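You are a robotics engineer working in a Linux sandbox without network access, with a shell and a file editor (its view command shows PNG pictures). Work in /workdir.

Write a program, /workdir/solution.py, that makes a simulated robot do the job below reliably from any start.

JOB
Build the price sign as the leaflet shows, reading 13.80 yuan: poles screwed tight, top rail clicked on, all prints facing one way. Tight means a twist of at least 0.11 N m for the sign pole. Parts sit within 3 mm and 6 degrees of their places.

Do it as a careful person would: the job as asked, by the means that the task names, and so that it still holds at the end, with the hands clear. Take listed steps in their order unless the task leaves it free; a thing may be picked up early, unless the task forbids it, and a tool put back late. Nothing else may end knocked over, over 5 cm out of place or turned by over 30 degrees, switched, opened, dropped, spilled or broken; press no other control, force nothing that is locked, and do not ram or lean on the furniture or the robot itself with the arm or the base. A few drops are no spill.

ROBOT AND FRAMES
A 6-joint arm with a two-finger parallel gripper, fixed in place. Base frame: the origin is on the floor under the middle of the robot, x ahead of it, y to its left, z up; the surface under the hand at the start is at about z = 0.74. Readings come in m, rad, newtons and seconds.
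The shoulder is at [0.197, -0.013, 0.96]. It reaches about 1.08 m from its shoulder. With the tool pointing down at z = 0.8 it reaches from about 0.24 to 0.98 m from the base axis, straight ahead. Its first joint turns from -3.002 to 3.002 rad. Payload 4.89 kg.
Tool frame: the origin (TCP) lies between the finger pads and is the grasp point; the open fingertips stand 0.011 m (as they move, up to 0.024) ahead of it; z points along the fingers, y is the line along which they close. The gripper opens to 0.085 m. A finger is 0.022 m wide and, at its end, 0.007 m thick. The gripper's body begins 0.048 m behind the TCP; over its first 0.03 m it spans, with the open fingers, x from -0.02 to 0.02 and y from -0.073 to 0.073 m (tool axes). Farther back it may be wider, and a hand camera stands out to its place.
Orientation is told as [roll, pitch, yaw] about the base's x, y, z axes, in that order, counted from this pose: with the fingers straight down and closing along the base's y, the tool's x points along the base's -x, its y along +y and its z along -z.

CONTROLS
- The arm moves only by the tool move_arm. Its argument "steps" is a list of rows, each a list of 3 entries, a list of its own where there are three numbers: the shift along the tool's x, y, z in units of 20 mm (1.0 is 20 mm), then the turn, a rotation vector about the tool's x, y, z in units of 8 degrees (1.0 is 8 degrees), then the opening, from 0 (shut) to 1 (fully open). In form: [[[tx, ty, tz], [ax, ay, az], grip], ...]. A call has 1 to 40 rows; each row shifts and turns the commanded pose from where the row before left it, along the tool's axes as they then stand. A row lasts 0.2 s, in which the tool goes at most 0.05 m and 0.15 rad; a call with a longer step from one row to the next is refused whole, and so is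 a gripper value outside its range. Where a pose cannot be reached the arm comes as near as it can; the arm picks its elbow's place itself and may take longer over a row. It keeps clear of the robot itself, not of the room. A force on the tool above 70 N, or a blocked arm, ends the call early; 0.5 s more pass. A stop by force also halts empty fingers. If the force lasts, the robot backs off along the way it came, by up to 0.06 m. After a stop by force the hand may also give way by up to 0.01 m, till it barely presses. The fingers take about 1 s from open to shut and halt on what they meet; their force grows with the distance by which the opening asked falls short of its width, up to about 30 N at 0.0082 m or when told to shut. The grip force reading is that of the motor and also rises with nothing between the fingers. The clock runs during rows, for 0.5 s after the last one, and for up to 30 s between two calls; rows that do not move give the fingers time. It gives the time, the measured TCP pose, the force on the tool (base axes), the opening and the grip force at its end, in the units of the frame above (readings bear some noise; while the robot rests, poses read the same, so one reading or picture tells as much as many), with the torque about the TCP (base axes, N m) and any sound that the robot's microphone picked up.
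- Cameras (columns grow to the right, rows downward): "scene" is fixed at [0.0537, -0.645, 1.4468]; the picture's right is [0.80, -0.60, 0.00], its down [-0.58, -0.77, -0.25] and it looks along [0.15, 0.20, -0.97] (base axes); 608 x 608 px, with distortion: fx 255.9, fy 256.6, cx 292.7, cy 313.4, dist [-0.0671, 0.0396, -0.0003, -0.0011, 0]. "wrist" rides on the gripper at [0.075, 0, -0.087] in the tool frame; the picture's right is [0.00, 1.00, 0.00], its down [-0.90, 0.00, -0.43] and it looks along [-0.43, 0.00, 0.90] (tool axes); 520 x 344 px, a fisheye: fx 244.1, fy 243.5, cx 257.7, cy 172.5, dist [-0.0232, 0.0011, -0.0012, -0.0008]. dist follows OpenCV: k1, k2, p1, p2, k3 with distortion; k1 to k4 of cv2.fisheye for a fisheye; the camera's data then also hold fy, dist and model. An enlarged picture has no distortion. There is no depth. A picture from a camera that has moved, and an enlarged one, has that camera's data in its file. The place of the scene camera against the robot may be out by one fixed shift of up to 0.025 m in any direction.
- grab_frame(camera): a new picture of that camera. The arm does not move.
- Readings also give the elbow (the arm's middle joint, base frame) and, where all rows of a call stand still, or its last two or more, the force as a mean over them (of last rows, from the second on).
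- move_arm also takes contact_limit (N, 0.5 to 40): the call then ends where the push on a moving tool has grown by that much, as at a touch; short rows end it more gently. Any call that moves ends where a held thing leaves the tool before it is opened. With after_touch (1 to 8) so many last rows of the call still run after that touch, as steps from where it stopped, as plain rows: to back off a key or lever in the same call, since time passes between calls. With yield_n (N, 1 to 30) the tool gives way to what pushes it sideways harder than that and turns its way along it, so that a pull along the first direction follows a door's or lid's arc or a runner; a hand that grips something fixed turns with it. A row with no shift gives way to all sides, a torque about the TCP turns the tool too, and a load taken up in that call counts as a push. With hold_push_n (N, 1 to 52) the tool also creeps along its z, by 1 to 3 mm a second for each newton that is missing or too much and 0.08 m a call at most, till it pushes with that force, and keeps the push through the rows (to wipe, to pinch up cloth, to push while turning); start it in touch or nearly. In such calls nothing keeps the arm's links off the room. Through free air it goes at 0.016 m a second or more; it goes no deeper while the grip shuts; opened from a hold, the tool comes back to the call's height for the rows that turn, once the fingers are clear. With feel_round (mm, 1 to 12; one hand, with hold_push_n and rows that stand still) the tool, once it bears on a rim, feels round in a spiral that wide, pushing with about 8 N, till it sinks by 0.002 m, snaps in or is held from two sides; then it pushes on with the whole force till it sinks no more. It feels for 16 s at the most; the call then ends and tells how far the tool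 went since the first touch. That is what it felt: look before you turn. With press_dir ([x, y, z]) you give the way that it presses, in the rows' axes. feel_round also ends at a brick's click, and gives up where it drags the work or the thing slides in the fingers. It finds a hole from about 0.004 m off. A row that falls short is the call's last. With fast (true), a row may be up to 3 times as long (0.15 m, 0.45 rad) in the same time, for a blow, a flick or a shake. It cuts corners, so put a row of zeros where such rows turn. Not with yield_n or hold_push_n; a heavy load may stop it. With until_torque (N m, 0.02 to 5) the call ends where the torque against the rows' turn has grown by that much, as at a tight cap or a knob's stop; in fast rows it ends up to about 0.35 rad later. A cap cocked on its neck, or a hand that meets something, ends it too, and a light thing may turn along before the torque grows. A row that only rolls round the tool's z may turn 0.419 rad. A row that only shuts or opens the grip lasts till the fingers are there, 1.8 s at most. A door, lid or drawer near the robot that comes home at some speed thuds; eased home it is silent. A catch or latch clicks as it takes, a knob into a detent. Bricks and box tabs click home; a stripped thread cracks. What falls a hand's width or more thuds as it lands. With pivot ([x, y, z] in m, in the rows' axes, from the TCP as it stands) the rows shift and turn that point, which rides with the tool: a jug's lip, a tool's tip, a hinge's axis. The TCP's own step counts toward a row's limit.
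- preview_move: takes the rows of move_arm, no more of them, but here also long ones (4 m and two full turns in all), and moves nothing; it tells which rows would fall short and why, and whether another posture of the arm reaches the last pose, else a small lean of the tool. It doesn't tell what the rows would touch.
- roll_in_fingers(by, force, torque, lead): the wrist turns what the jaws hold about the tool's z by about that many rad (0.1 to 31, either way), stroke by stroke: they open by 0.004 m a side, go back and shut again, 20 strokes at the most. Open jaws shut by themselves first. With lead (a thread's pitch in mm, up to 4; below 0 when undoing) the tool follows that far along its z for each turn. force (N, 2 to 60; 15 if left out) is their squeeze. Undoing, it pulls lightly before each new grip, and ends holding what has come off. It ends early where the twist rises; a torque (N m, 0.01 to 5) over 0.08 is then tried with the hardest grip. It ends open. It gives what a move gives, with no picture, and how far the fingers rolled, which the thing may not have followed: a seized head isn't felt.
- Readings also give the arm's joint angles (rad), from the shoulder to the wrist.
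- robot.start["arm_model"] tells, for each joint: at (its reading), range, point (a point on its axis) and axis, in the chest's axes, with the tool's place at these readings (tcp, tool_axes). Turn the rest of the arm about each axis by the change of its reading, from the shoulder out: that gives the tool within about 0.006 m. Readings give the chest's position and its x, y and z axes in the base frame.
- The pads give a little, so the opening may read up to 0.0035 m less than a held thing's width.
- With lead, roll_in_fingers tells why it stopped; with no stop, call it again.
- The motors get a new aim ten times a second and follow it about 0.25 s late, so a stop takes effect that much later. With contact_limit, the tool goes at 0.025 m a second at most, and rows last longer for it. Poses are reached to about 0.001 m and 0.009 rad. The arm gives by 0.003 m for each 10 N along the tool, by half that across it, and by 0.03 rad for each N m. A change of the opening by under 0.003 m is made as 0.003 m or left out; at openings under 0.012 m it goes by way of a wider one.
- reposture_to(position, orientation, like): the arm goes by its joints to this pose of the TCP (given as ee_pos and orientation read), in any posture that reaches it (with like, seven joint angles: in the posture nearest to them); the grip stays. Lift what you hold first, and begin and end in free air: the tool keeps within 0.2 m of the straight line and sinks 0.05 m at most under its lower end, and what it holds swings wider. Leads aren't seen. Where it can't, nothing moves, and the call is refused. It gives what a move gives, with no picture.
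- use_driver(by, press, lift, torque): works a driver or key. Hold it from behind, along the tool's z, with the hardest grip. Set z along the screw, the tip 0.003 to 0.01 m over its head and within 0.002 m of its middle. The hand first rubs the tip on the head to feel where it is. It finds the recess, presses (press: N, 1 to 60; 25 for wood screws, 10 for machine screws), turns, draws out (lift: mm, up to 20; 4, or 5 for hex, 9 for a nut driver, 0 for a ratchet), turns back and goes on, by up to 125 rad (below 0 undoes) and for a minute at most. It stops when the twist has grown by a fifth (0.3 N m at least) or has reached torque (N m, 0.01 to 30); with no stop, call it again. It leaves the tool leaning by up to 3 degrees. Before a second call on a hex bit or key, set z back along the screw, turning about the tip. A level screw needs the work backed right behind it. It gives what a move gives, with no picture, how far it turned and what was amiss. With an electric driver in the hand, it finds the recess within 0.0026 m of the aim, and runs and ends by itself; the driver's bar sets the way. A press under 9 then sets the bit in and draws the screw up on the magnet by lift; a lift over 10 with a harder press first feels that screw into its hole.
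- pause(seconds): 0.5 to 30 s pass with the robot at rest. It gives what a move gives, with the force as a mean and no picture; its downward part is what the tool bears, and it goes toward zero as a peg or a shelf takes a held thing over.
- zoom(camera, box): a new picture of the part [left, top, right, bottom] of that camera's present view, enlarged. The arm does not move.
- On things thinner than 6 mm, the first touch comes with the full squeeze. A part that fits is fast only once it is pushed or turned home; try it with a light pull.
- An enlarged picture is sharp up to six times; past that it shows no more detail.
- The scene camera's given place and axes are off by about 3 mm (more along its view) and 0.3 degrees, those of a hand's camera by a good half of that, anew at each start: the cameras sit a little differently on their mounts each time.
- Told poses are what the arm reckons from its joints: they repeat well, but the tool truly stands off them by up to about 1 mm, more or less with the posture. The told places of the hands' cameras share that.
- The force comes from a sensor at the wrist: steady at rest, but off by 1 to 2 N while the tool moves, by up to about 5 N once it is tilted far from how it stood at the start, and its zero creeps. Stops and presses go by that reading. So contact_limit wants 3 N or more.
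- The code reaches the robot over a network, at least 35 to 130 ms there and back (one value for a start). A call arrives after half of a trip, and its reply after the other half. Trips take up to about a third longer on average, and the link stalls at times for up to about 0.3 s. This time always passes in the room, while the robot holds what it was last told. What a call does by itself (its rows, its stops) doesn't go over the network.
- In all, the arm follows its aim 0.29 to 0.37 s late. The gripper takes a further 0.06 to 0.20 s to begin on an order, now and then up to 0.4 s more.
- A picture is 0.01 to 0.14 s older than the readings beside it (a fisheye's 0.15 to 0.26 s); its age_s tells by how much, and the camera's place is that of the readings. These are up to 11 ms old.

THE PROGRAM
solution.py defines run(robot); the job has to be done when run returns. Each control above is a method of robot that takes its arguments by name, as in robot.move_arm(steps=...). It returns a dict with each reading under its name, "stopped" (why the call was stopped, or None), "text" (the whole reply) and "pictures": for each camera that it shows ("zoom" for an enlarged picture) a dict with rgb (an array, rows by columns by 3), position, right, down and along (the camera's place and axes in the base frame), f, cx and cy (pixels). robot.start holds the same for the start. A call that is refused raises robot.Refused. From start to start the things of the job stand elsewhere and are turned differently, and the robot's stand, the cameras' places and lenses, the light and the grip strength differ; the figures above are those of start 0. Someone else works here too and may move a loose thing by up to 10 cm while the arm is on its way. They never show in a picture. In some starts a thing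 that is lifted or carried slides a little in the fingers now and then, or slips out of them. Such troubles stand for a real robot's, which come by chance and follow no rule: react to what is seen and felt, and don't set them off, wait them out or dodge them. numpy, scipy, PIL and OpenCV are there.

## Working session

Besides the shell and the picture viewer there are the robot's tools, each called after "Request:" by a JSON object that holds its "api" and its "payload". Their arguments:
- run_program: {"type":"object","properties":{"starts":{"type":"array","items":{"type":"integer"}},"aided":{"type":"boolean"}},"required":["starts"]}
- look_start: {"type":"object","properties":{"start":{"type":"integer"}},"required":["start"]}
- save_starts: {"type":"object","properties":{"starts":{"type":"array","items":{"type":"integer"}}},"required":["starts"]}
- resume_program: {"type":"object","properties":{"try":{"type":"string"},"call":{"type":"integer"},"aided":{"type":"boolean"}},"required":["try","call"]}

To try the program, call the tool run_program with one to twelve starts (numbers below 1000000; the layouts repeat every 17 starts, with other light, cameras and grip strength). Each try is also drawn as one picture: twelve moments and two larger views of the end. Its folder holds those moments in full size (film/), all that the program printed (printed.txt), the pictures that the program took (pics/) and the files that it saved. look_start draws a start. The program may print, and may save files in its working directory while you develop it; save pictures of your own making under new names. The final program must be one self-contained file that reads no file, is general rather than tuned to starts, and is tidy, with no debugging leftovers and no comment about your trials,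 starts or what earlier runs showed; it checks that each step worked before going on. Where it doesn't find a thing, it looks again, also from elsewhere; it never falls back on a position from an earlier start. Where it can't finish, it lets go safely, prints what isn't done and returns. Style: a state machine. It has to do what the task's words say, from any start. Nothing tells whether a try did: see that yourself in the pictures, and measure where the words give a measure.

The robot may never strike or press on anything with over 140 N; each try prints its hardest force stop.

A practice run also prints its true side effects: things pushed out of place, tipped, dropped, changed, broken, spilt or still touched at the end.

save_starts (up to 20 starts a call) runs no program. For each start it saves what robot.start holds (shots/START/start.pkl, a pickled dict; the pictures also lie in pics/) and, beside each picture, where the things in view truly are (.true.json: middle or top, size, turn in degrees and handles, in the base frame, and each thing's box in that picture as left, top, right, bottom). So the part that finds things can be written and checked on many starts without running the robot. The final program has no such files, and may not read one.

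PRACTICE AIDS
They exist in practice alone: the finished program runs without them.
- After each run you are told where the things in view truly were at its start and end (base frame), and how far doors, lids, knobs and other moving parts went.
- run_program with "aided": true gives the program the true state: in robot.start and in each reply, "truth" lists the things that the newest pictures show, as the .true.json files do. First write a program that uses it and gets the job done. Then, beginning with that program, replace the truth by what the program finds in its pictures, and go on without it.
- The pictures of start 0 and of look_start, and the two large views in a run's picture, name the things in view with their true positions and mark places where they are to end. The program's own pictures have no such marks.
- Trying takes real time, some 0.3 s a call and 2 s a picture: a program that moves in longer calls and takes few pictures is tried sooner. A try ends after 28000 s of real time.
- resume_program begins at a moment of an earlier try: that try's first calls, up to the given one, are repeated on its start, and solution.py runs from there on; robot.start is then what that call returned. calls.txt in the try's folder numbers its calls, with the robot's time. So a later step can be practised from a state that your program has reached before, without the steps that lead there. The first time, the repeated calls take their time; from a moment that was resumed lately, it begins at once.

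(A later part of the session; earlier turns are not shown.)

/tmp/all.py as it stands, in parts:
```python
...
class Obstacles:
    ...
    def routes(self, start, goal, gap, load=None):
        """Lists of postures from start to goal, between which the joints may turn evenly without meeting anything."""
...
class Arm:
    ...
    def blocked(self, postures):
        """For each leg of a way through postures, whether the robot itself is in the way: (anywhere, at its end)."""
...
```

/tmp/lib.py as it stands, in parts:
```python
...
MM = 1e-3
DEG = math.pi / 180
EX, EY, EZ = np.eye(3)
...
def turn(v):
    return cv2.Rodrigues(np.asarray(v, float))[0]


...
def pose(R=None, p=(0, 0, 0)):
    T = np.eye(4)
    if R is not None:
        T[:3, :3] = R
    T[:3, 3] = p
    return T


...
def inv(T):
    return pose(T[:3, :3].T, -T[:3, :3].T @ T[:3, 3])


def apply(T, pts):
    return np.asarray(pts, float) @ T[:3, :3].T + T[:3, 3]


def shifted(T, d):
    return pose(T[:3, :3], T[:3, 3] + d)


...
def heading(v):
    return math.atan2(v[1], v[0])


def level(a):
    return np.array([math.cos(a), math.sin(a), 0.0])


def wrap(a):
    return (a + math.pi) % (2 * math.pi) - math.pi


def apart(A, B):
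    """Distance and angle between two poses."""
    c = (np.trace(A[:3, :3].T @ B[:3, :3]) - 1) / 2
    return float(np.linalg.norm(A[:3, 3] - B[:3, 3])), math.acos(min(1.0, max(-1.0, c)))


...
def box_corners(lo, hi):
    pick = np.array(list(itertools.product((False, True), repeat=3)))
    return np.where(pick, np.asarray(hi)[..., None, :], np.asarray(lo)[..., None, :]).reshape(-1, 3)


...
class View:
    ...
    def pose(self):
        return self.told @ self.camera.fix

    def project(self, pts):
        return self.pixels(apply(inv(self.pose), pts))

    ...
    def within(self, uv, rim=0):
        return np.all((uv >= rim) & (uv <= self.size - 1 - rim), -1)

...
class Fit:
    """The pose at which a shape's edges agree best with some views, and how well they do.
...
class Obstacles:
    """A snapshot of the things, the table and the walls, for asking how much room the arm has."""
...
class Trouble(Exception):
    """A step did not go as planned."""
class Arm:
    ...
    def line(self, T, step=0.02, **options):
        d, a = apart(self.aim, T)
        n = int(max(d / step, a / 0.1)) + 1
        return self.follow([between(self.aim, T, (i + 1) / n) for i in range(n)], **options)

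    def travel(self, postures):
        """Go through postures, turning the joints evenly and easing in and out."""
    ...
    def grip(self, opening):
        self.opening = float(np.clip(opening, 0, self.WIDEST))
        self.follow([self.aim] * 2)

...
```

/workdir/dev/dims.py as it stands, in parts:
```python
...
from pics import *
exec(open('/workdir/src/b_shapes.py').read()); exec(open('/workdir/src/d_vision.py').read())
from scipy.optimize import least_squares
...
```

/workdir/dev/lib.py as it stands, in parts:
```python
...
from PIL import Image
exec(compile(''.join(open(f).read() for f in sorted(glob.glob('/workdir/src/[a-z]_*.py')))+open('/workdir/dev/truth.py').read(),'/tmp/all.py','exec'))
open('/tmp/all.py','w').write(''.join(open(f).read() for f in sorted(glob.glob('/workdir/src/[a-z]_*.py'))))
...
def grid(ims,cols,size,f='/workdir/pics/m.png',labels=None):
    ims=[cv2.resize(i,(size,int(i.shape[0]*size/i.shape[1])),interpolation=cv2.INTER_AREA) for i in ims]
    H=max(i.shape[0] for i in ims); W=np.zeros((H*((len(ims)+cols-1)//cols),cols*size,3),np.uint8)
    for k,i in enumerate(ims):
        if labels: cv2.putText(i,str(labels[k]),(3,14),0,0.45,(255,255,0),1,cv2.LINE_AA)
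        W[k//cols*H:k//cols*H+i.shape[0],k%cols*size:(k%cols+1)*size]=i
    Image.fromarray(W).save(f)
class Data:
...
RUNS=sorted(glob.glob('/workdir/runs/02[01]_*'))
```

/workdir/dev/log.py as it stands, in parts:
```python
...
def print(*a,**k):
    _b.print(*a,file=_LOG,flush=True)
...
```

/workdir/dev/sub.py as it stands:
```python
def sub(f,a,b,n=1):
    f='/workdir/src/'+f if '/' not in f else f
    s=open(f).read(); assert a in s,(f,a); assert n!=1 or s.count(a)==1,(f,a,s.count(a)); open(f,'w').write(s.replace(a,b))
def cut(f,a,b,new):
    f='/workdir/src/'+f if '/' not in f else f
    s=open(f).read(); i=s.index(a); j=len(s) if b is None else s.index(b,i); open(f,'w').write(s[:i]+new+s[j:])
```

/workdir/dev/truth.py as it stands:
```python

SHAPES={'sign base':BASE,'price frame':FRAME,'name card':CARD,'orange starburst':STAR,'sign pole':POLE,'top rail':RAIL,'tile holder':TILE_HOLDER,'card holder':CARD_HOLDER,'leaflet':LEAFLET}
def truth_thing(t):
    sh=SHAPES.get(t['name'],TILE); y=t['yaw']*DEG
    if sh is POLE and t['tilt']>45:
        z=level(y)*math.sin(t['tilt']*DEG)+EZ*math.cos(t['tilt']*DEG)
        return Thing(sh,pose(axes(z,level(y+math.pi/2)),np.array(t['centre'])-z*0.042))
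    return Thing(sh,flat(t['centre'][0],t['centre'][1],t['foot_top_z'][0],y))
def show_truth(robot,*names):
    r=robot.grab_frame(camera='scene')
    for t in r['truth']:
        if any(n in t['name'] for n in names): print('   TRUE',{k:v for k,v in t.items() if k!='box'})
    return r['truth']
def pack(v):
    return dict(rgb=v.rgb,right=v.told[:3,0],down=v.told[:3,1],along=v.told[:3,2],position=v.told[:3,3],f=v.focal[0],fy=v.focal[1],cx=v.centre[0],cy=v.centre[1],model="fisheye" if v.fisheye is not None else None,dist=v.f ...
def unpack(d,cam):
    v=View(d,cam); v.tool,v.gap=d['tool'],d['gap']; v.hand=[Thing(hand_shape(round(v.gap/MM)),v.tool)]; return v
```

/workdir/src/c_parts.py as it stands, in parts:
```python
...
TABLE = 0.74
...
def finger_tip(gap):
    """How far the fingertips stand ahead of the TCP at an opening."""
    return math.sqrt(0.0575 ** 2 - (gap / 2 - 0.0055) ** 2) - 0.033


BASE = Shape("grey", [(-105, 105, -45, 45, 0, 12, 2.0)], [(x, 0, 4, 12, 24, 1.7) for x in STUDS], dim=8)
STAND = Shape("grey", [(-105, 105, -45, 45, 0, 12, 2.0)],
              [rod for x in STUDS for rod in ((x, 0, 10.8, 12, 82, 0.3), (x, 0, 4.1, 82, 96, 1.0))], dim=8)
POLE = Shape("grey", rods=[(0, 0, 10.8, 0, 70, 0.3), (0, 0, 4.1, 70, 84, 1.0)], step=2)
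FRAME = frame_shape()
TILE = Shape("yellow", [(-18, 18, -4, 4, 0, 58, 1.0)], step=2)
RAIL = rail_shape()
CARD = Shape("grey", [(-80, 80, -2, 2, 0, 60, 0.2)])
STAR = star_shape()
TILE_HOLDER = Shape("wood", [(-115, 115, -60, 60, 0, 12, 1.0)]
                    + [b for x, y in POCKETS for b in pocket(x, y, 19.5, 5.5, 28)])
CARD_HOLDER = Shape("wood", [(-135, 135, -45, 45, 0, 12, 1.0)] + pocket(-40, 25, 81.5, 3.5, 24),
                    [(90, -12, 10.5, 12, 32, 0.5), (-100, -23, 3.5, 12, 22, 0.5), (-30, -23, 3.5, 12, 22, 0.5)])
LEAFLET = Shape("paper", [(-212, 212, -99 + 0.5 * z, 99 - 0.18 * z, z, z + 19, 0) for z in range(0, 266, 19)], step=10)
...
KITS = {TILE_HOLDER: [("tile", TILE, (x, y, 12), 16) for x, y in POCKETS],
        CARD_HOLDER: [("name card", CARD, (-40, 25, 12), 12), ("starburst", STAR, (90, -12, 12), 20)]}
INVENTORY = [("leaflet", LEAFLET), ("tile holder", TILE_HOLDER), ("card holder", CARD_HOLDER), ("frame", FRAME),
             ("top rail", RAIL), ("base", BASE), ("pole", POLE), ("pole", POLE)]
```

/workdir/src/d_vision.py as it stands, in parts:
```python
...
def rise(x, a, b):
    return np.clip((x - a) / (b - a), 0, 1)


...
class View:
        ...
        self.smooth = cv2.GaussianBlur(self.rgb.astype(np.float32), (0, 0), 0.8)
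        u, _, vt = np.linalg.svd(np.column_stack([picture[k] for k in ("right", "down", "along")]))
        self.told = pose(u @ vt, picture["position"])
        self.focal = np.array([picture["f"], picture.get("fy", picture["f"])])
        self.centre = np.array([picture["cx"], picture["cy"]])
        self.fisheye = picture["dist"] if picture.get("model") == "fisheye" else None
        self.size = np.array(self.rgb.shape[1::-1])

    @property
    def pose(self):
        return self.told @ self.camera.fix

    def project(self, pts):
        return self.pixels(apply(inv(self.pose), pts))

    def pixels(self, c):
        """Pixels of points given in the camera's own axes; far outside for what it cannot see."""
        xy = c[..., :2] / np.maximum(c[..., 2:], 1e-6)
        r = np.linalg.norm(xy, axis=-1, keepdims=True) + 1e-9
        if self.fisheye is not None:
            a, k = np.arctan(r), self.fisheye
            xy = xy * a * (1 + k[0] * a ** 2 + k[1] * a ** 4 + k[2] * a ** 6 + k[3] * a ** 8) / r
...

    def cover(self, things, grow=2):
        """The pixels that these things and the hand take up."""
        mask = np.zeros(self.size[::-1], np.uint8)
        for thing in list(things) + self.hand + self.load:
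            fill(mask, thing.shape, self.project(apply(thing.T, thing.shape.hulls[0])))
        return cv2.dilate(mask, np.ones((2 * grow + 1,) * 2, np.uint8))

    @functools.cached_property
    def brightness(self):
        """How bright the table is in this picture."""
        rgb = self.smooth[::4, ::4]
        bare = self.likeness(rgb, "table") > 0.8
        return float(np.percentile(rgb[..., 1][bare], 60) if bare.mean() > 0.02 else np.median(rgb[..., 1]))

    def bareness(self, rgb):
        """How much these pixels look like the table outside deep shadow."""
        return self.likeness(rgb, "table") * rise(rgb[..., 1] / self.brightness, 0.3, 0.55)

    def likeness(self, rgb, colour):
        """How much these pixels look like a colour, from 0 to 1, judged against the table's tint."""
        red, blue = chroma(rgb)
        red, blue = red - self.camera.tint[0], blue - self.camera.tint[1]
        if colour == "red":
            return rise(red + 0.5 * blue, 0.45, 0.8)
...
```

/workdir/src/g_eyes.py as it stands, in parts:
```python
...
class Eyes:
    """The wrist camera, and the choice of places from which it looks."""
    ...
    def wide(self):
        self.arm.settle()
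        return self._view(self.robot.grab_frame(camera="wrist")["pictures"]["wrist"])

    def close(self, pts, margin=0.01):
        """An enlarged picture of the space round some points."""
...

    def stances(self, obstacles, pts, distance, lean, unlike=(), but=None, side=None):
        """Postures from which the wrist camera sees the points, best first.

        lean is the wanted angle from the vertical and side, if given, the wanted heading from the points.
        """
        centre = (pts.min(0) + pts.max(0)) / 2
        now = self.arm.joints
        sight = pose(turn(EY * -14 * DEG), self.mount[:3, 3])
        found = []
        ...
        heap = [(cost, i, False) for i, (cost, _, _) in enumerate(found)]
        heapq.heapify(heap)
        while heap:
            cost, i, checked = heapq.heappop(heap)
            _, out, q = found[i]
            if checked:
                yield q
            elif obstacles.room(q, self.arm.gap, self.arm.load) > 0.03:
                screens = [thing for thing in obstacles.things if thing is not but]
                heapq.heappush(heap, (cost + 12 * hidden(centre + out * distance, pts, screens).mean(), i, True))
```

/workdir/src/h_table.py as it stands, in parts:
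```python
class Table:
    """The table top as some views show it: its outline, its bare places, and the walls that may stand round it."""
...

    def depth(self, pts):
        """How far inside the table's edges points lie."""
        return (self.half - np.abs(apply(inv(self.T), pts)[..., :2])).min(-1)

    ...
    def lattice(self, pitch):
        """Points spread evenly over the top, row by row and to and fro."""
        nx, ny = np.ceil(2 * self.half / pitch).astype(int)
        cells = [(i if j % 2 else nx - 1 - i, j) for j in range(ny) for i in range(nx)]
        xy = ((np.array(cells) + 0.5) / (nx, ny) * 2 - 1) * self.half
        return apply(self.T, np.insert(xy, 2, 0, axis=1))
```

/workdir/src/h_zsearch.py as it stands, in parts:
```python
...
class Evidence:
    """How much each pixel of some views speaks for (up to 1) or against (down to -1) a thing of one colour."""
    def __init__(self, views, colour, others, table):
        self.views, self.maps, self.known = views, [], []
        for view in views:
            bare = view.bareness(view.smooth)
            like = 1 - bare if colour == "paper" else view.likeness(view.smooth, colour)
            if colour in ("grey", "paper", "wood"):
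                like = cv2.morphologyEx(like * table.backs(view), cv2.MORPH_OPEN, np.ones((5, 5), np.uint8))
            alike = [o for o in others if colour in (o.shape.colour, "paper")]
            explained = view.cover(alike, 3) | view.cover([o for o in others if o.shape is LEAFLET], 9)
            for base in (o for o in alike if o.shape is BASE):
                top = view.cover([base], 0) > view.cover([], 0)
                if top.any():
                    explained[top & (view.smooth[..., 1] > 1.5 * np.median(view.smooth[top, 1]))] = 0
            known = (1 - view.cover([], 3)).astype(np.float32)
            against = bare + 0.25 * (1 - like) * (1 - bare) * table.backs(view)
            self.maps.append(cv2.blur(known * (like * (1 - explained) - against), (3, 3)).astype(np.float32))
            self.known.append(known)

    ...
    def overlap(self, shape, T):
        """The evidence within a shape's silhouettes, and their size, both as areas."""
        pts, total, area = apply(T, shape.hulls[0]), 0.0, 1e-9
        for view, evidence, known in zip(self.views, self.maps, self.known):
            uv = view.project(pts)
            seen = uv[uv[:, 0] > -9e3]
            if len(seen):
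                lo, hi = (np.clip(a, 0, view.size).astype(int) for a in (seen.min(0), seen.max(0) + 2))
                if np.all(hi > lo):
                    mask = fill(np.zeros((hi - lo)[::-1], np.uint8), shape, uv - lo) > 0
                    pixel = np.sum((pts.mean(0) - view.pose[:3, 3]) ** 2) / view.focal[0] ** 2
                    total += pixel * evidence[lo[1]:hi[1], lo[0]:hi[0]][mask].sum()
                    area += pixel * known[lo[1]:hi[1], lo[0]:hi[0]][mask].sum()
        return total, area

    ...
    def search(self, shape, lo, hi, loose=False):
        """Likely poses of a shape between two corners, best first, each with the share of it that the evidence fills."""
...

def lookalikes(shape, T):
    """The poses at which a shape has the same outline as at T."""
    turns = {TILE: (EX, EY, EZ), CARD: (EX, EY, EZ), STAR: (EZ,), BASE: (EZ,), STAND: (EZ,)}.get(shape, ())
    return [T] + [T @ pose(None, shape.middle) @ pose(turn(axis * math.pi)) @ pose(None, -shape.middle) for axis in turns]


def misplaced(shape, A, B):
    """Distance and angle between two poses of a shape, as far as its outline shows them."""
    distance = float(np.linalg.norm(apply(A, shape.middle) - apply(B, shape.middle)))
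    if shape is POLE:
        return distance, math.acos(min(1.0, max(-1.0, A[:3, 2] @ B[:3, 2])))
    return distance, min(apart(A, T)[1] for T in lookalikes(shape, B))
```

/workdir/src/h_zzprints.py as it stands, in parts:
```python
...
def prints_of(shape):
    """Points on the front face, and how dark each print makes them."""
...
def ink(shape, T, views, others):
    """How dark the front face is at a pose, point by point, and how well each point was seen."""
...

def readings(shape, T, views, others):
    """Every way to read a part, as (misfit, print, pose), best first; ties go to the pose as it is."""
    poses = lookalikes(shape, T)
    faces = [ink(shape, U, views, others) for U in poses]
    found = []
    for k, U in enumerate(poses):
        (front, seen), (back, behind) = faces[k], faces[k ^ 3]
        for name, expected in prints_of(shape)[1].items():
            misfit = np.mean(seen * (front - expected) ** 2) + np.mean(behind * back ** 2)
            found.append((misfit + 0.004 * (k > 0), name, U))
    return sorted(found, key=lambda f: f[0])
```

```bash
cd /workdir; python3 - <<'E'
import sys; sys.path.insert(0,'/workdir/dev')
from sub import *
s=open('src/h_zzprints.py').read()
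s=s[:s.index('def readings(')]+'''def read(shape, T, views, others):
    """What is printed on a part (None if the views do not tell), and its pose with the print upright and in front."""
    poses = lookalikes(shape, T)
    faces = [ink(shape, U, views, others) for U in poses]
    found = []
    for k in range(4):
        (front, seen), (back, behind) = faces[k], faces[k ^ 3]
        for name, expected in prints_of(shape)[1].items():
            misfit = np.mean(seen * (front - expected) ** 2) + np.mean(behind * back ** 2)
            found.append(((misfit + 0.002) * (2 if k else 1), name, k))
    misfit, name, k = min(found)
    clear = faces[k][1].mean() > 0.3 and all(misfit < 0.75 * f[0] for f in found if f[1] != name and f[2] == k)
    return name if clear else None, poses[k]
'''
open('src/h_zzprints.py','w').write(s)
sub('src/g_eyes.py','unlike=(), but=None, side=None','unlike=(), but=(), side=None')
sub('src/g_eyes.py','if thing is not but]','if thing not in but]')
s=open('src/h_zsearch.py').read()
s=s.replace('''def misplaced(shape, A, B):''','''def rivals(shape, T):
    """The poses at which a shape's outline is only nearly the same as at T."""
    turns = {POLE: (EX,), FRAME: (EZ,), RAIL: (EZ,)}.get(shape, ())
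    return [flipped(shape, T, axis) for axis in turns]


def misplaced(shape, A, B):''')
s=s.replace('''    return [T] + [T @ pose(None, shape.middle) @ pose(turn(axis * math.pi)) @ pose(None, -shape.middle) for axis in turns]''','''    return [T] + [flipped(shape, T, axis) for axis in turns]''')
s=s.replace('''def lookalikes(shape, T):''','''def flipped(shape, T, axis):
    return T @ pose(None, shape.middle) @ pose(turn(axis * math.pi)) @ pose(None, -shape.middle)


def lookalikes(shape, T):''')
open('src/h_zsearch.py','w').write(s)
E
cat > src/i_scene.py <<'E'


# ---------------------------------------------------------------- the things on the table

class Part(Thing):
    """A named thing. on is the part that carries it, home its place in a holder, legend what is printed on it."""

    def __init__(self, name, shape, T, on=None):
        super().__init__(shape, T)
        self.name, self.on = name, on
        self.home, self.legend, self.lost = None, None, False

    @property
    def corners(self):
        return apply(self.T, self.shape.corners)

    def rides(self, other):
        return self.on is not None and (self.on is other or self.on.rides(other))


class Place:
    """Where a part is set down: a pose in the axes of a carrier, or in the base frame if there is none.

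    The part meets the place's rim at entry (mm) above it, and is in once it has sunk to within rest (mm) of it.
    """

    def __init__(self, carrier, offset, entry=0.0, rest=4.0):
        self.carrier, self.offset, self.entry, self.rest = carrier, offset, entry * MM, rest * MM

    @property
    def T(self):
        return self.offset if self.carrier is None else self.carrier.T @ self.offset


def at(*mm):
    return pose(None, np.multiply(mm, MM))


def trusted(fit):
    return fit.share > (0.45 if fit.shape.colour == "grey" else 0.55) and fit.count >= 15


def fit_part(part, guess, views, others, shift=4.0, angle=5.0, reach=6.0):
    """Fit a part from a guess that may be off by so many mm and degrees. Plates are known to lie level."""
    tilt = 0.2 if part.shape in (BASE, STAND, TILE_HOLDER, CARD_HOLDER) else angle
    give = np.array([shift * MM, shift * MM, 0.6 * shift * MM, tilt * DEG, tilt * DEG, angle * DEG])
    return Fit(part.shape, guess, views, give, pose(None, apply(guess, part.shape.middle)), others, reach * MM)


class Scene:
    """Where everything stands, kept up to date by looking."""

    def __init__(self, arm):
        self.arm, self.eyes = arm, Eyes(arm)
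        self.parts, self.table = [], None
        self.inside = np.array([arm.kin.origin, arm.pose[:3, 3]])

    def named(self, name):
        return next(part for part in self.parts if part.name == name)

    def others(self, *but):
        return [part for part in self.parts if part not in but and not part.lost]

    def obstacles(self, *but):
        return Obstacles(self.arm.kin, self.others(*but), self.table.walls)

    def shift(self, part, T):
        """Note a part's new pose; what it carries goes along."""
        for other in self.parts:
            if other.rides(part):
                other.T = T @ inv(part.T) @ other.T
        part.T = T

    def go(self, postures, obstacles=None):
        """Go to the first of the postures to which there is a clear way. False if there is none."""
        arm, obstacles = self.arm, obstacles or self.obstacles()
        for q in itertools.islice(postures, 12):
            for way in itertools.islice(obstacles.routes(arm.joints, q, max(arm.gap, arm.opening), arm.load), 25):
                legs = arm.blocked(way)
                if not any(leg[0] for leg in legs):
                    arm.travel(way)
                    return True
                if legs[-1][1]:
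                    break
        return False

    def bare_spots(self, room, near):
        """Points of the table within easy reach, those with the room asked and close to near first."""
        tree = self.obstacles().tree
        spots = [p for p in self.table.lattice(0.04) if 0.4 < np.linalg.norm((p - self.arm.kin.origin)[:2]) < 0.82]
        return sorted(spots, key=lambda p: 0.1 * np.linalg.norm(p - near) - min(tree.query(p)[0], self.table.depth(p), room))

    # ---- the first look round

    def glance(self):
        """Rise, and see roughly where the table is."""
        arm, views = self.arm, []
        arm.line(shifted(arm.aim, (TABLE + 0.46 - arm.aim[2, 3]) * EZ), 0.04)
        q = arm.joints
        for roll in sorted((-60 * DEG, 0, 60 * DEG), key=lambda a: abs(a - q[5])):
            arm.travel([np.append(q[:5], roll)])
            views.append(self.eyes.wide())
        self.table = Table(views, self.inside)
        return views

    def overview(self, pitch=0.37, lean=0.0):
        """Pictures of the whole table, from above everything that may stand on it."""
        high = Obstacles(self.arm.kin, [], self.table.walls + [(-EZ, -TABLE - 0.28)])
        ways, views = self.obstacles() if self.parts else high, []
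        for centre in self.table.lattice(pitch):
            patch = centre + box_corners((-0.1, -0.1, 0), (0.1, 0.1, 0))
            if self.go(self.eyes.stances(high, patch, 0.52, lean * DEG), ways):
                views.append(self.eyes.close(centre, 0.29))
        return views

    def discover(self, views):
        """Find all the things in pictures of the table, roughly."""
        self.parts, found = [], []
        for name, shape in INVENTORY:
            evidence = Evidence(views, shape.colour, found, self.table)
            guesses = evidence.search(shape, *self.table.extent)
            kit = KITS.get(shape, ())
            if kit:
                tones = {s.colour: Evidence(views, s.colour, found, self.table) for _, s, _, _ in kit}
                guesses = [(U, (filled + np.mean([np.divide(*tones[s.colour].overlap(s, U @ at(*p)))
                                                  for _, s, p, _ in kit])) / 2)
                           for T, filled in guesses for U in (T, flipped(shape, T, EZ))]
            part = Part(name, shape, np.eye(4))
            if shape in (FRAME, RAIL, POLE):
                fits = [(fit_part(part, U, views, found), filled) for T, filled in guesses if filled > 0.15
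                        for U in [T] + rivals(shape, T)]
                guesses = [(fit.T, 0.6 * fit.merit + 0.1 * filled) for fit, filled in fits]
            part.T, score = max(guesses, key=lambda guess: guess[1], default=(None, 0))
            if score < 0.3:
                raise Trouble(f"the {name} is not to be seen")
            found.append(part)
            for name, s, p, depth in kit:
                found.append(Part(name, s, part.T @ at(*p), part))
                found[-1].home = Place(part, at(*p), depth, 6)
        self.parts = found

    def calibrate(self, views):
        """Correct the camera's place by pictures of the fingers, then the things' places by the views once more."""
        arm = self.arm
        for spot in self.bare_spots(0.2, arm.aim[:3, 3])[:24:8]:
            if self.go(self.eyes.stances(self.obstacles(), spot[None], 0.2, 25 * DEG)):
                pictures = []
                for gap in (arm.WIDEST, 0.045, 0.012):
                    arm.grip(gap)
                    tip, half = finger_tip(gap), gap / 2 + 0.007
                    pads = box_corners((-0.011, -half, tip - 0.038), (0.011, half, tip))
                    pictures.append(self.eyes.close(apply(arm.aim, pads), 0.005))
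                if calibrate(pictures) > 0.6:
                    break
                self.eyes.camera.fix = np.eye(4)
        for part in self.parts:
            if part.on is None and part.shape is not LEAFLET:
                fit = fit_part(part, part.T, views, self.others(part))
                if trusted(fit):
                    self.shift(part, fit.T)

    # ---- finding one part

    def look(self, parts, leans, margin):
        """Pictures of some parts, one for each lean; the last is taken from the printed side of the last part."""
        pts, obstacles, views = np.vstack([part.corners for part in parts]), self.obstacles(), []
        centre, last = (pts.min(0) + pts.max(0)) / 2, parts[-1]
        size = np.linalg.norm(pts - centre, axis=1).max() + margin
        printed = last.shape in (TILE, CARD) and abs(last.T[2, 1]) < 0.7 and not last.lost
        for k, lean in enumerate(leans):
            side = heading(-last.T[:3, 1]) if printed and k == len(leans) - 1 else None
            aims = np.vstack([last.corners, 2 * centre - last.corners[:1], 2 * centre - last.corners[-1:]])
            for extra in (0, 0.1, 0.25):
                stances = self.eyes.stances(obstacles, aims, 0.17 + 0.9 * size + extra, lean * DEG, views, parts, side)
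                if self.go(stances, obstacles):
                    views.append(self.eyes.close(pts, margin))
                    break
            else:
                raise Trouble(f"the {last.name} cannot be looked at")
        return views

    def guesses(self, part, views, lo, hi, loose):
        """Poses at which the views show something like the part, turned as little as may be from its last one."""
        others = [other for other in self.others(part) if not other.rides(part)]
        found = Evidence(views, part.shape.colour, others, self.table).search(part.shape, lo, hi, loose)
        return [min(lookalikes(part.shape, T), key=lambda U: apart(U, part.T)[1]) for T, filled in found if filled > 0.2]

    def settle(self, part, views):
        """True, with its pose made exact, if the views show the part near where it was believed."""
        others, shape = self.others(part), part.shape
        poses = [part.T] + (rivals(shape, part.T) if part.on is None else [])
        fit = max((fit_part(part, T, views, others) for T in poses), key=lambda f: f.merit)
        if fit.share < (0.6 if shape.colour == "grey" else 0.7):
            poses = self.guesses(part, views, part.corners.min(0) - 0.03, part.corners.max(0) + 0.03, shape in MOVED)
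            fits = [fit_part(part, U, views, others, 5, 10) for T in poses[:3] for U in [T] + rivals(shape, T)]
            fit = max([fit] + fits, key=lambda f: f.merit + 0.1 * (f is fit))
        if not trusted(fit):
            return False
        T = fit.T
        if shape in (TILE, CARD):
            legend, T = read(shape, T, views, others)
            if legend and part.legend not in (None, legend):
                return False
            part.legend = part.legend or legend
        self.shift(part, T)
        return True

    def measure(self, part):
        """Look at a part and its carrier from two sides. Gives those of them that are not where they were believed."""
        parts = [part] if part.on is None else [part.on, part]
        views = self.look(parts, (20, 45), 0.02)
        for thing in parts:
            if not self.settle(thing, views):
                return thing
        for tile in self.parts:
            if tile.shape is TILE and tile.on is parts[0] and tile.legend is None:
                tile.legend, tile.T = read(TILE, tile.T, views, self.others(tile))
        return None

    def locate(self, part):
        """Make a part's pose exact; if it is not where it was believed, look farther and farther round."""
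        if not part.lost:
            missing = self.measure(part)
            if missing not in (None, part):
                self.locate(missing)
                missing = self.measure(part)
            if missing is None:
                return
            if part.on is not None and any(other.rides(part) for other in self.parts):
                self.locate(part.on)
                if self.measure(part) is None:
                    return
        last, part.on = part.T, None
        for attempt in range(3):
            self.shift(part, last)
            part.lost = True
            if attempt == 0:
                views, (lo, hi) = self.look([part], (15, 35, 35), 0.13), part.middle + np.array([[-0.25], [0.25]])
            else:
                views, (lo, hi) = self.overview(0.37, 25 * (attempt - 1)), self.table.extent
            for T in self.guesses(part, views, lo, hi, part.shape in MOVED)[:3]:
                self.shift(part, T)
                part.lost = False
                if self.measure(part) is None:
                    return
        self.shift(part, last)
        part.lost = True
        raise Trouble(f"the {part.name} was not found")
E
python3 - <<'E'
import sys; sys.path.insert(0,'/workdir/dev')
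from sub import *
sub('src/c_parts.py','INVENTORY =','MOVED = (POLE, FRAME, TILE, RAIL, CARD, STAR)\nINVENTORY =')
sub('src/h_table.py','''    def depth(self, pts):''','''    @property
    def extent(self):
        corners = apply(self.T, box_corners((*-self.half, 0), (*self.half, 0)))
        return corners.min(0), corners.max(0)

    def depth(self, pts):''')
E
cat > dev/t_find.py <<'E'
exec(open('/workdir/dev/lib.py').read())
ims=[]
for r in RUNS[int(sys.argv[1])::2]:
    d=Data(r); vs=d.views[3:]; sc=Scene.__new__(Scene); sc.table=d.table; t0=time.time(); out=[]
    try: sc.discover(vs)
    except Trouble as e: print(r,e); continue
    t1=time.time(); calibrate(d.fv)
    for part in sc.parts:
        if part.on is None:
            sh=0
            if part.shape is not LEAFLET:
                fit=fit_part(part,part.T,vs,sc.others(part)); sh=fit.share
                if trusted(fit): sc.shift(part,fit.T)
            trs=[t for n,t in d.tr.items() if part.name in n]
            t=min(trs,key=lambda t:np.linalg.norm(part.middle-t['centre']))
            out.append('%s %.0fmm %.0f° t%.0f/%d s%.2f'%(part.name[:4],np.linalg.norm((part.middle-t['centre'])[:2])*1000,wrap(heading(part.T[:3,0 if part.shape is not POLE else 2])-t['yaw']*DEG)/DEG,math.acos(part.T[2,2])/DEG,t['tilt'],sh))
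    print(r[-2:],'%.0fs'%(t1-t0),' | '.join(out),flush=True)
E
export OMP_NUM_THREADS=1; (python3 dev/t_find.py 0 > /tmp/o0 2>&1 & python3 dev/t_find.py 1 > /tmp/o1 2>&1; wait); cat /tmp/o0 /tmp/o1
```

```text
18 33s leaf 6mm -180° t0/0 s0.00 | tile 2mm 0° t0/0 s0.70 | card 1mm -0° t0/0 s0.72 | fram 1mm 0° t0/0 s1.00 | top  2mm -0° t99/90 s0.74 | base 1mm 0° t0/0 s0.83 | pole 1mm 0° t89/90 s0.84 | pole 14mm 178° t81/103 s0.60
20 29s leaf 6mm 180° t0/0 s0.00 | tile 1mm -0° t0/0 s0.79 | card 1mm -0° t0/0 s0.97 | fram 1mm 0° t0/0 s0.97 | top  1mm 0° t95/90 s0.93 | base 2mm -0° t0/0 s0.96 | pole 0mm -1° t84/90 s0.84 | pole 2mm -179° t94/90 s0.69
24 35s leaf 2mm 180° t0/0 s0.00 | tile 1mm 0° t0/0 s0.80 | card 1mm 0° t0/0 s0.79 | fram 2mm 0° t0/0 s0.98 | top  2mm 0° t99/90 s0.94 | base 1mm 0° t0/0 s0.94 | pole 612mm -148° t88/90 s0.48 | pole 621mm -74° t94/90 s0.47
27 33s leaf 10mm -179° t0/0 s0.00 | tile 0mm 0° t0/0 s0.79 | card 0mm -0° t0/0 s0.78 | fram 1mm -0° t0/0 s0.83 | top  1mm 0° t2/0 s0.85 | base 1mm 0° t0/0 s0.91 | pole 1mm 103° t87/85 s0.71 | pole 441mm -109° t89/90 s0.36
32 27s leaf 5mm 179° t0/0 s0.00 | tile 2mm -0° t0/0 s0.73 | card 0mm 1° t0/0 s0.81 | fram 1mm -0° t1/0 s0.97 | top  2mm -0° t104/90 s0.69 | base 1mm 180° t0/0 s0.76 | pole 1mm -0° t89/90 s0.76 | pole 1mm 90° t88/90 s0.67
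17 39s leaf 16mm -176° t0/0 s0.00 | tile 1mm 0° t0/0 s0.53 | card 1mm -0° t0/0 s0.83 | fram 2mm -0° t0/0 s0.83 | top  3mm -0° t3/0 s0.86 | base 2mm 180° t0/0 s0.88 | pole 2mm 0° t92/90 s0.69 | pole 2mm 0° t88/90 s0.58
22 30s leaf 5mm -180° t0/0 s0.00 | tile 2mm 0° t0/0 s0.67 | card 1mm -0° t0/0 s0.84 | fram 0mm -0° t0/0 s0.97 | top  1mm -0° t100/90 s0.64 | base 1mm 0° t0/0 s0.93 | pole 1mm -90° t94/90 s0.77 | pole 1mm 1° t87/90 s0.61
26 39s leaf 129mm -89° t0/0 s0.00 | tile 1mm 0° t0/0 s0.88 | card 1mm 0° t0/0 s0.92 | fram 1mm -0° t0/0 s0.98 | top  1mm -0° t87/90 s0.70 | base 1mm -180° t0/0 s0.85 | pole 384mm -48° t86/90 s0.52 | pole 453mm 31° t89/90 s0.32
30 36s leaf 150mm -90° t0/0 s0.00 | tile 2mm 0° t0/0 s0.76 | card 1mm -0° t0/0 s0.70 | fram 1mm 0° t0/0 s0.97 | top  2mm 0° t1/0 s0.84 | base 2mm 180° t0/0 s0.94 | pole 392mm 34° t89/90 s0.53 | pole 487mm 92° t91/90 s0.40
```

```bash
cd /workdir; python3 - <<'E'
import sys; sys.path.insert(0,'/workdir/dev')
from sub import *
sub('src/h_zsearch.py','''                    pixel = np.sum((pts.mean(0) - view.pose[:3, 3]) ** 2) / view.focal[0] ** 2
                    total += pixel * evidence[lo[1]:hi[1], lo[0]:hi[0]][mask].sum()
                    area += pixel * known[lo[1]:hi[1], lo[0]:hi[0]][mask].sum()''','''                    total += evidence[lo[1]:hi[1], lo[0]:hi[0]][mask].sum()
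                    area += known[lo[1]:hi[1], lo[0]:hi[0]][mask].sum()''')
sub('src/h_zsearch.py',"and their size, both as areas.","and how many pixels they have.")
E
cat > dev/t_x.py <<'E'
exec(open('/workdir/dev/lib.py').read())
for r in RUNS:
    d=Data(r); vs=d.views[3:]; ev=Evidence(vs,'paper',[],d.table); t=d.things['leaflet']
    print(r[-2:],'true %.0f'%(ev.overlap(LEAFLET,t.T)[0]/1e3),['%.0fmm %.0f° %.0f %.2f'%(apart(T,t.T)[0]*1000,apart(T,t.T)[1]/DEG,ev.overlap(LEAFLET,T)[0]/1e3,f) for T,f in ev.search(LEAFLET,*d.table.extent)])
E
python3 dev/t_x.py
```

```text
18 true 140 ['1mm 0° 140 0.57', '6mm 180° 132 0.66', '68mm 91° 59 0.28']
17 true 236 ['3mm 0° 236 0.84', '19mm 175° 206 0.89', '217mm 31° 116 0.40']
20 true 140 ['4mm 0° 142 0.64', '4mm 180° 137 0.79', '211mm 143° 77 0.35']
22 true 174 ['4mm 0° 177 0.68', '4mm 180° 169 0.79', '109mm 84° 92 0.64', '175mm 40° 86 0.34']
24 true 191 ['6mm 1° 193 0.79', '5mm 178° 172 0.83', '164mm 75° 121 0.78']
26 true 150 ['3mm 1° 151 0.68', '5mm 179° 139 0.74', '159mm 49° 89 0.59']
27 true 164 ['7mm 0° 169 0.69', '10mm 179° 149 0.79']
30 true 164 ['1mm 0° 164 0.69', '1mm 180° 156 0.78', '120mm 84° 71 0.32']
32 true 135 ['5mm 0° 139 0.63', '5mm 179° 131 0.69']
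```

```bash
cd /workdir; python3 - <<'E'
import sys; sys.path.insert(0,'/workdir/dev')
from sub import *
cut('src/i_scene.py','''            evidence = Evidence(views, shape.colour, found, self.table)
            guesses = evidence''','''            part.T, score = max(''','''            guesses = Evidence(views, shape.colour, found, self.table).search(shape, *self.table.extent)
            part, kit = Part(name, shape, np.eye(4)), KITS.get(shape, ())
            if shape is LEAFLET:
                guesses = guesses[:1]
            elif kit:
                tones = {s.colour: Evidence(views, s.colour, found, self.table) for _, s, _, _ in kit}
                guesses = [(U, (filled + np.mean([np.divide(*tones[s.colour].overlap(s, U @ at(*p)))
                                                  for _, s, p, _ in kit])) / 2)
                           for T, filled in guesses for U in (T, flipped(shape, T, EZ))]
            else:
                fits = [(fit_part(part, U, views, found), filled) for T, filled in guesses if filled > 0.15
                        for U in [T] + rivals(shape, T)]
                guesses = [(fit.T, 0.6 * fit.merit + 0.1 * filled) for fit, filled in fits if fit.count > 20]
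''')
E
sed -n 105,135p src/i_scene.py
export OMP_NUM_THREADS=1; (python3 dev/t_find.py 0 > /tmp/o0 2>&1 & python3 dev/t_find.py 1 > /tmp/o1 2>&1; wait); cat /tmp/o0 /tmp/o1
```

```text
    def overview(self, pitch=0.37, lean=0.0):
        """Pictures of the whole table, from above everything that may stand on it."""
        high = Obstacles(self.arm.kin, [], self.table.walls + [(-EZ, -TABLE - 0.28)])
        ways, views = self.obstacles() if self.parts else high, []
        for centre in self.table.lattice(pitch):
            patch = centre + box_corners((-0.1, -0.1, 0), (0.1, 0.1, 0))
            if self.go(self.eyes.stances(high, patch, 0.52, lean * DEG), ways):
                views.append(self.eyes.close(centre, 0.29))
        return views

    def discover(self, views):
        """Find all the things in pictures of the table, roughly."""
        self.parts, found = [], []
        for name, shape in INVENTORY:
            guesses = Evidence(views, shape.colour, found, self.table).search(shape, *self.table.extent)
            part, kit = Part(name, shape, np.eye(4)), KITS.get(shape, ())
            if shape is LEAFLET:
                guesses = guesses[:1]
            elif kit:
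                tones = {s.colour: Evidence(views, s.colour, found, self.table) for _, s, _, _ in kit}
                guesses = [(U, (filled + np.mean([np.divide(*tones[s.colour].overlap(s, U @ at(*p)))
                                                  for _, s, p, _ in kit])) / 2)
                           for T, filled in guesses for U in (T, flipped(shape, T, EZ))]
            else:
                fits = [(fit_part(part, U, views, found), filled) for T, filled in guesses if filled > 0.15
                        for U in [T] + rivals(shape, T)]
                guesses = [(fit.T, 0.6 * fit.merit + 0.1 * filled) for fit, filled in fits if fit.count > 20]
            part.T, score = max(guesses, key=lambda guess: guess[1], default=(None, 0))
            if score < 0.3:
                raise Trouble(f"the {name} is not to be seen")
18 34s leaf 1mm -0° t0/0 s0.00 | tile 2mm 0° t0/0 s0.70 | card 1mm -0° t0/0 s0.72 | fram 1mm 0° t0/0 s1.00 | top  2mm -0° t99/90 s0.74 | base 1mm 0° t0/0 s0.83 | pole 1mm 0° t89/90 s0.84 | pole 3mm -2° t97/103 s0.62
20 33s leaf 4mm 0° t0/0 s0.00 | tile 1mm -0° t0/0 s0.79 | card 1mm -0° t0/0 s0.97 | fram 1mm 0° t0/0 s0.97 | top  1mm 0° t95/90 s0.93 | base 2mm -0° t0/0 s0.97 | pole 0mm -1° t84/90 s0.84 | pole 2mm -179° t94/90 s0.68
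/workdir/runs/021_start24 the pole is not to be seen
27 33s leaf 7mm 0° t0/0 s0.00 | tile 0mm 0° t0/0 s0.79 | card 0mm -0° t0/0 s0.78 | fram 1mm -0° t0/0 s0.83 | top  1mm 0° t2/0 s0.85 | base 1mm -180° t0/0 s0.91 | pole 1mm 103° t79/85 s0.58 | pole 6mm -88° t91/90 s0.73
32 35s leaf 5mm -0° t0/0 s0.00 | tile 2mm -0° t0/0 s0.82 | card 0mm 1° t0/0 s0.81 | fram 1mm -0° t0/0 s0.97 | top  2mm -0° t104/90 s0.69 | base 1mm 180° t0/0 s0.82 | pole 1mm -0° t89/90 s0.76 | pole 1mm 90° t88/90 s0.67
17 40s leaf 3mm 0° t0/0 s0.00 | tile 1mm 0° t0/0 s0.73 | card 1mm -0° t0/0 s0.83 | fram 2mm -0° t0/0 s0.84 | top  3mm -0° t3/0 s0.86 | base 2mm -0° t0/0 s0.86 | pole 2mm 0° t92/90 s0.69 | pole 2mm 0° t89/90 s0.63
22 34s leaf 4mm 0° t0/0 s0.00 | tile 2mm 0° t0/0 s0.67 | card 1mm -0° t0/0 s0.84 | fram 0mm -0° t0/0 s0.97 | top  1mm -0° t100/90 s0.64 | base 1mm 0° t0/0 s0.95 | pole 1mm -90° t94/90 s0.77 | pole 1mm 1° t87/90 s0.62
26 33s leaf 3mm 1° t0/0 s0.00 | tile 1mm 0° t0/0 s0.88 | card 1mm 0° t0/0 s0.92 | fram 1mm -0° t0/0 s0.98 | top  1mm -0° t87/90 s0.70 | base 1mm 0° t1/0 s0.86 | pole 1mm 1° t89/90 s0.81 | pole 1mm -0° t90/90 s0.84
30 37s leaf 1mm 0° t0/0 s0.00 | tile 1mm 0° t0/0 s0.80 | card 1mm -0° t0/0 s0.76 | fram 1mm 0° t0/0 s0.97 | top  2mm 0° t1/0 s0.84 | base 2mm 180° t0/0 s0.94 | pole 1mm -5° t91/90 s0.76 | pole 1mm 1° t88/90 s0.67
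```

```bash
cd /workdir; cat > dev/t_x.py <<'E'
exec(open('/workdir/dev/lib.py').read())
d=Data('/workdir/runs/021_start24'); vs=d.views[3:]
found=[t for n,t in d.things.items() if 'pole' not in n and 'rail' not in n]
ev=Evidence(vs,'grey',found,d.table); ims=[]
P=[t for n,t in d.things.items() if 'pole' in n]
print([(p.middle,np.divide(*ev.overlap(POLE,p.T)),ev.overlap(POLE,p.T)) for p in P])
part=Part('p',POLE,np.eye(4))
for T,f in ev.search(POLE,*d.table.extent):
    print(apply(T,POLE.middle),f,ev.overlap(POLE,T),[(round(x.merit,2),x.count) for x in (fit_part(part,U,vs,found) for U in [T]+rivals(POLE,T))])
for p in P:
    for v,m in zip(vs,ev.maps):
        c=v.project(p.middle)
        if v.within(c,5):
            M=np.array([[2.5,0,160-2.5*c[0]],[0,2.5,160-2.5*c[1]]])
            ims+=[cv2.warpAffine(v.rgb,M,(320,320)),cv2.warpAffine(np.repeat(((m+1)*127).astype(np.uint8)[...,None],3,2),M,(320,320))]
grid(ims,6,300)
E
python3 dev/t_x.py
```

```text
[(array([0.41, 0.35, 0.75]), np.float32(-0.1398947), (np.float32(-267.05896), np.float32(1909.0))), (array([0.83, 0.67, 0.75]), np.float32(0.26717296), (np.float32(1083.1191), np.float32(4054.0)))]
[0.84 0.66 0.75] 0.34210768 (np.float32(1386.5625), np.float32(4053.0)) [(np.float64(1.13), 224), (np.float64(0.97), 197)]
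[0.83 0.66 0.75] 0.308889 (np.float32(1258.7227), np.float32(4075.0)) [(np.float64(0.86), 205), (np.float64(1.04), 226)]
[0.58 0.6  0.75] 0.027608665 (np.float32(105.32706), np.float32(3815.0)) [(np.float64(0.31), 21), (np.float64(0.39), 23)]
[0.58 0.6  0.75] 0.027522095 (np.float32(105.32706), np.float32(3827.0)) [(np.float64(0.32), 32), (np.float64(0.36), 21)]
[0.57 0.6  0.75] 0.02795304 (np.float32(105.32706), np.float32(3768.0)) [(np.float64(0.24), 17), (np.float64(0.25), 17)]
```

View /workdir/pics/m.png

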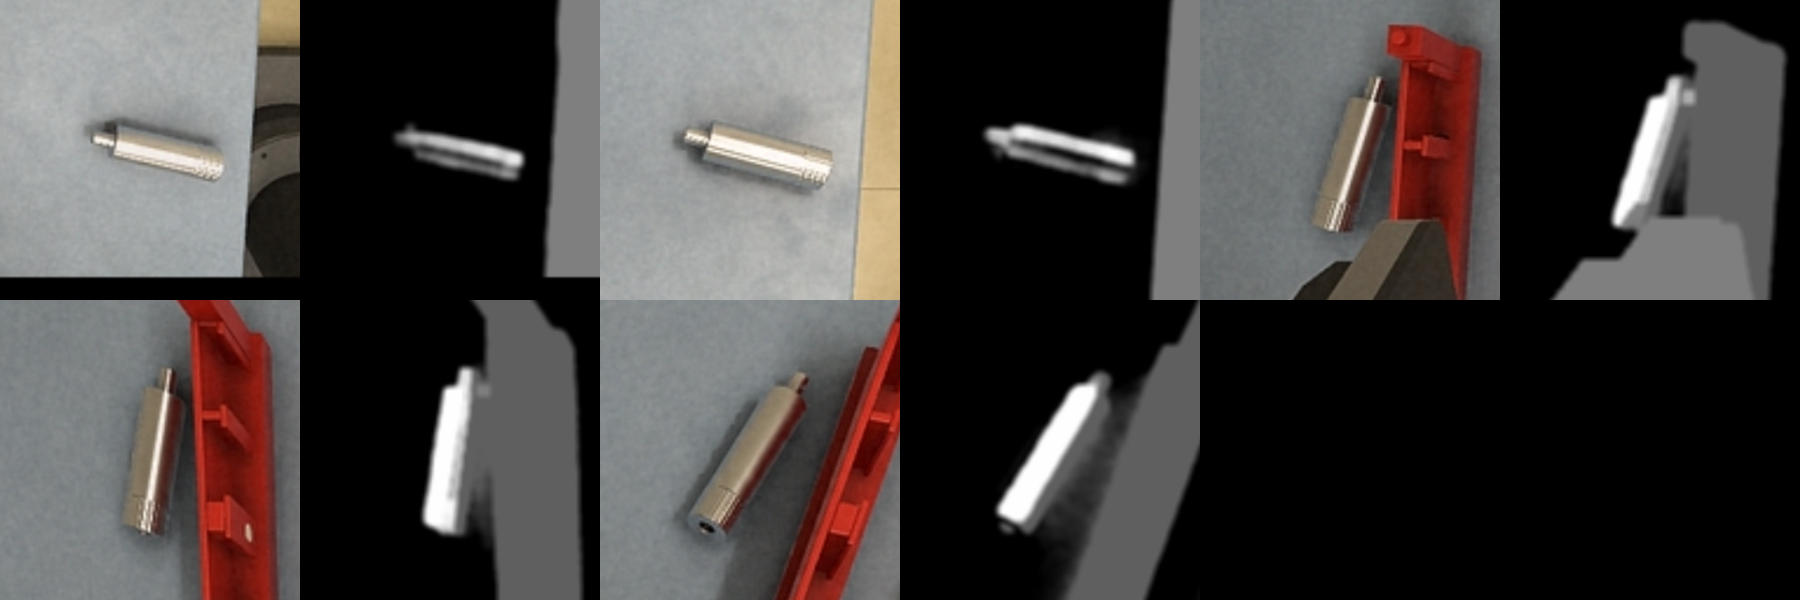

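```bash
cd /workdir; python3 - <<'E'
import sys; sys.path.insert(0,'/workdir/dev')
from sub import *
sub('src/h_zsearch.py','''            if colour in ("grey", "paper", "wood"):
''','''            if colour == "grey":
                glare = view.glare * (1 - np.maximum(view.likeness(view.smooth, "wood"), view.likeness(view.smooth, "yellow")))
                like, bare = np.maximum(like, glare), bare * (1 - glare)
            if colour in ("grey", "paper", "wood"):
''')
sub('src/d_vision.py','''    def bareness(self, rgb):''','''    @functools.cached_property
    def glare(self):
        """How much each pixel outshines the table round it."""
        small = self.smooth[::4, ::4]
        bare = self.bareness(small) * (small[..., 1] < 250) + 1e-3
        table = cv2.GaussianBlur(bare * small[..., 1], (0, 0), 12) / cv2.GaussianBlur(bare, (0, 0), 12)
        return rise(self.smooth[..., 1] / cv2.resize(table, tuple(self.size)), 1.15, 1.3)

    def bareness(self, rgb):''')
E
python3 dev/t_x.py
export OMP_NUM_THREADS=1; (python3 dev/t_find.py 0 > /tmp/o0 2>&1 & python3 dev/t_find.py 1 > /tmp/o1 2>&1; wait); cat /tmp/o0 /tmp/o1 | cut -d'|' -f1,6-
```

```text
[(array([0.41, 0.35, 0.75]), np.float32(0.29206374), (np.float32(557.5497), np.float32(1909.0))), (array([0.83, 0.67, 0.75]), np.float32(0.30482426), (np.float32(1235.7576), np.float32(4054.0)))]
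[0.84 0.66 0.75] 0.37968758 (np.float32(1538.8738), np.float32(4053.0)) [(np.float64(1.13), 224), (np.float64(0.97), 197)]
[0.83 0.66 0.75] 0.3463836 (np.float32(1411.5132), np.float32(4075.0)) [(np.float64(0.86), 205), (np.float64(1.04), 226)]
[0.41 0.34 0.75] 0.32380226 (np.float32(613.6053), np.float32(1895.0)) [(np.float64(1.15), 163), (np.float64(0.89), 131)]
[0.41 0.33 0.75] 0.29214334 (np.float32(550.3981), np.float32(1884.0)) [(np.float64(1.19), 153), (np.float64(0.79), 135)]
[0.58 0.6  0.75] 0.02762754 (np.float32(105.39907), np.float32(3815.0)) [(np.float64(0.31), 21), (np.float64(0.39), 23)]
18 34s leaf 1mm -0° t0/0 s0.00 | base 1mm 0° t0/0 s0.83 | pole 1mm 0° t89/90 s0.84 | pole 3mm -2° t97/103 s0.62
20 28s leaf 4mm 0° t0/0 s0.00 | base 2mm -0° t0/0 s0.97 | pole 0mm -1° t84/90 s0.84 | pole 2mm -179° t94/90 s0.68
24 26s leaf 6mm -1° t0/0 s0.00 | base 1mm 0° t0/0 s0.95 | pole 14mm -180° t90/90 s0.72 | pole 1mm -0° t89/90 s0.74
27 28s leaf 7mm 0° t0/0 s0.00 | base 1mm -180° t0/0 s0.91 | pole 1mm 103° t79/85 s0.58 | pole 6mm -88° t91/90 s0.73
32 28s leaf 5mm -0° t0/0 s0.00 | base 1mm 180° t0/0 s0.82 | pole 1mm -0° t89/90 s0.76 | pole 1mm 90° t88/90 s0.67
17 40s leaf 3mm 0° t0/0 s0.00 | base 2mm -0° t0/0 s0.86 | pole 2mm 0° t92/90 s0.69 | pole 2mm 0° t89/90 s0.63
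22 31s leaf 4mm 0° t0/0 s0.00 | base 1mm 0° t0/0 s0.95 | pole 1mm -90° t94/90 s0.77 | pole 1mm 1° t87/90 s0.62
26 30s leaf 3mm 1° t0/0 s0.00 | base 1mm 0° t1/0 s0.86 | pole 1mm 1° t89/90 s0.81 | pole 1mm -0° t90/90 s0.84
30 33s leaf 1mm 0° t0/0 s0.00 | base 2mm 180° t0/0 s0.94 | pole 1mm -5° t91/90 s0.76 | pole 1mm 1° t88/90 s0.67
```

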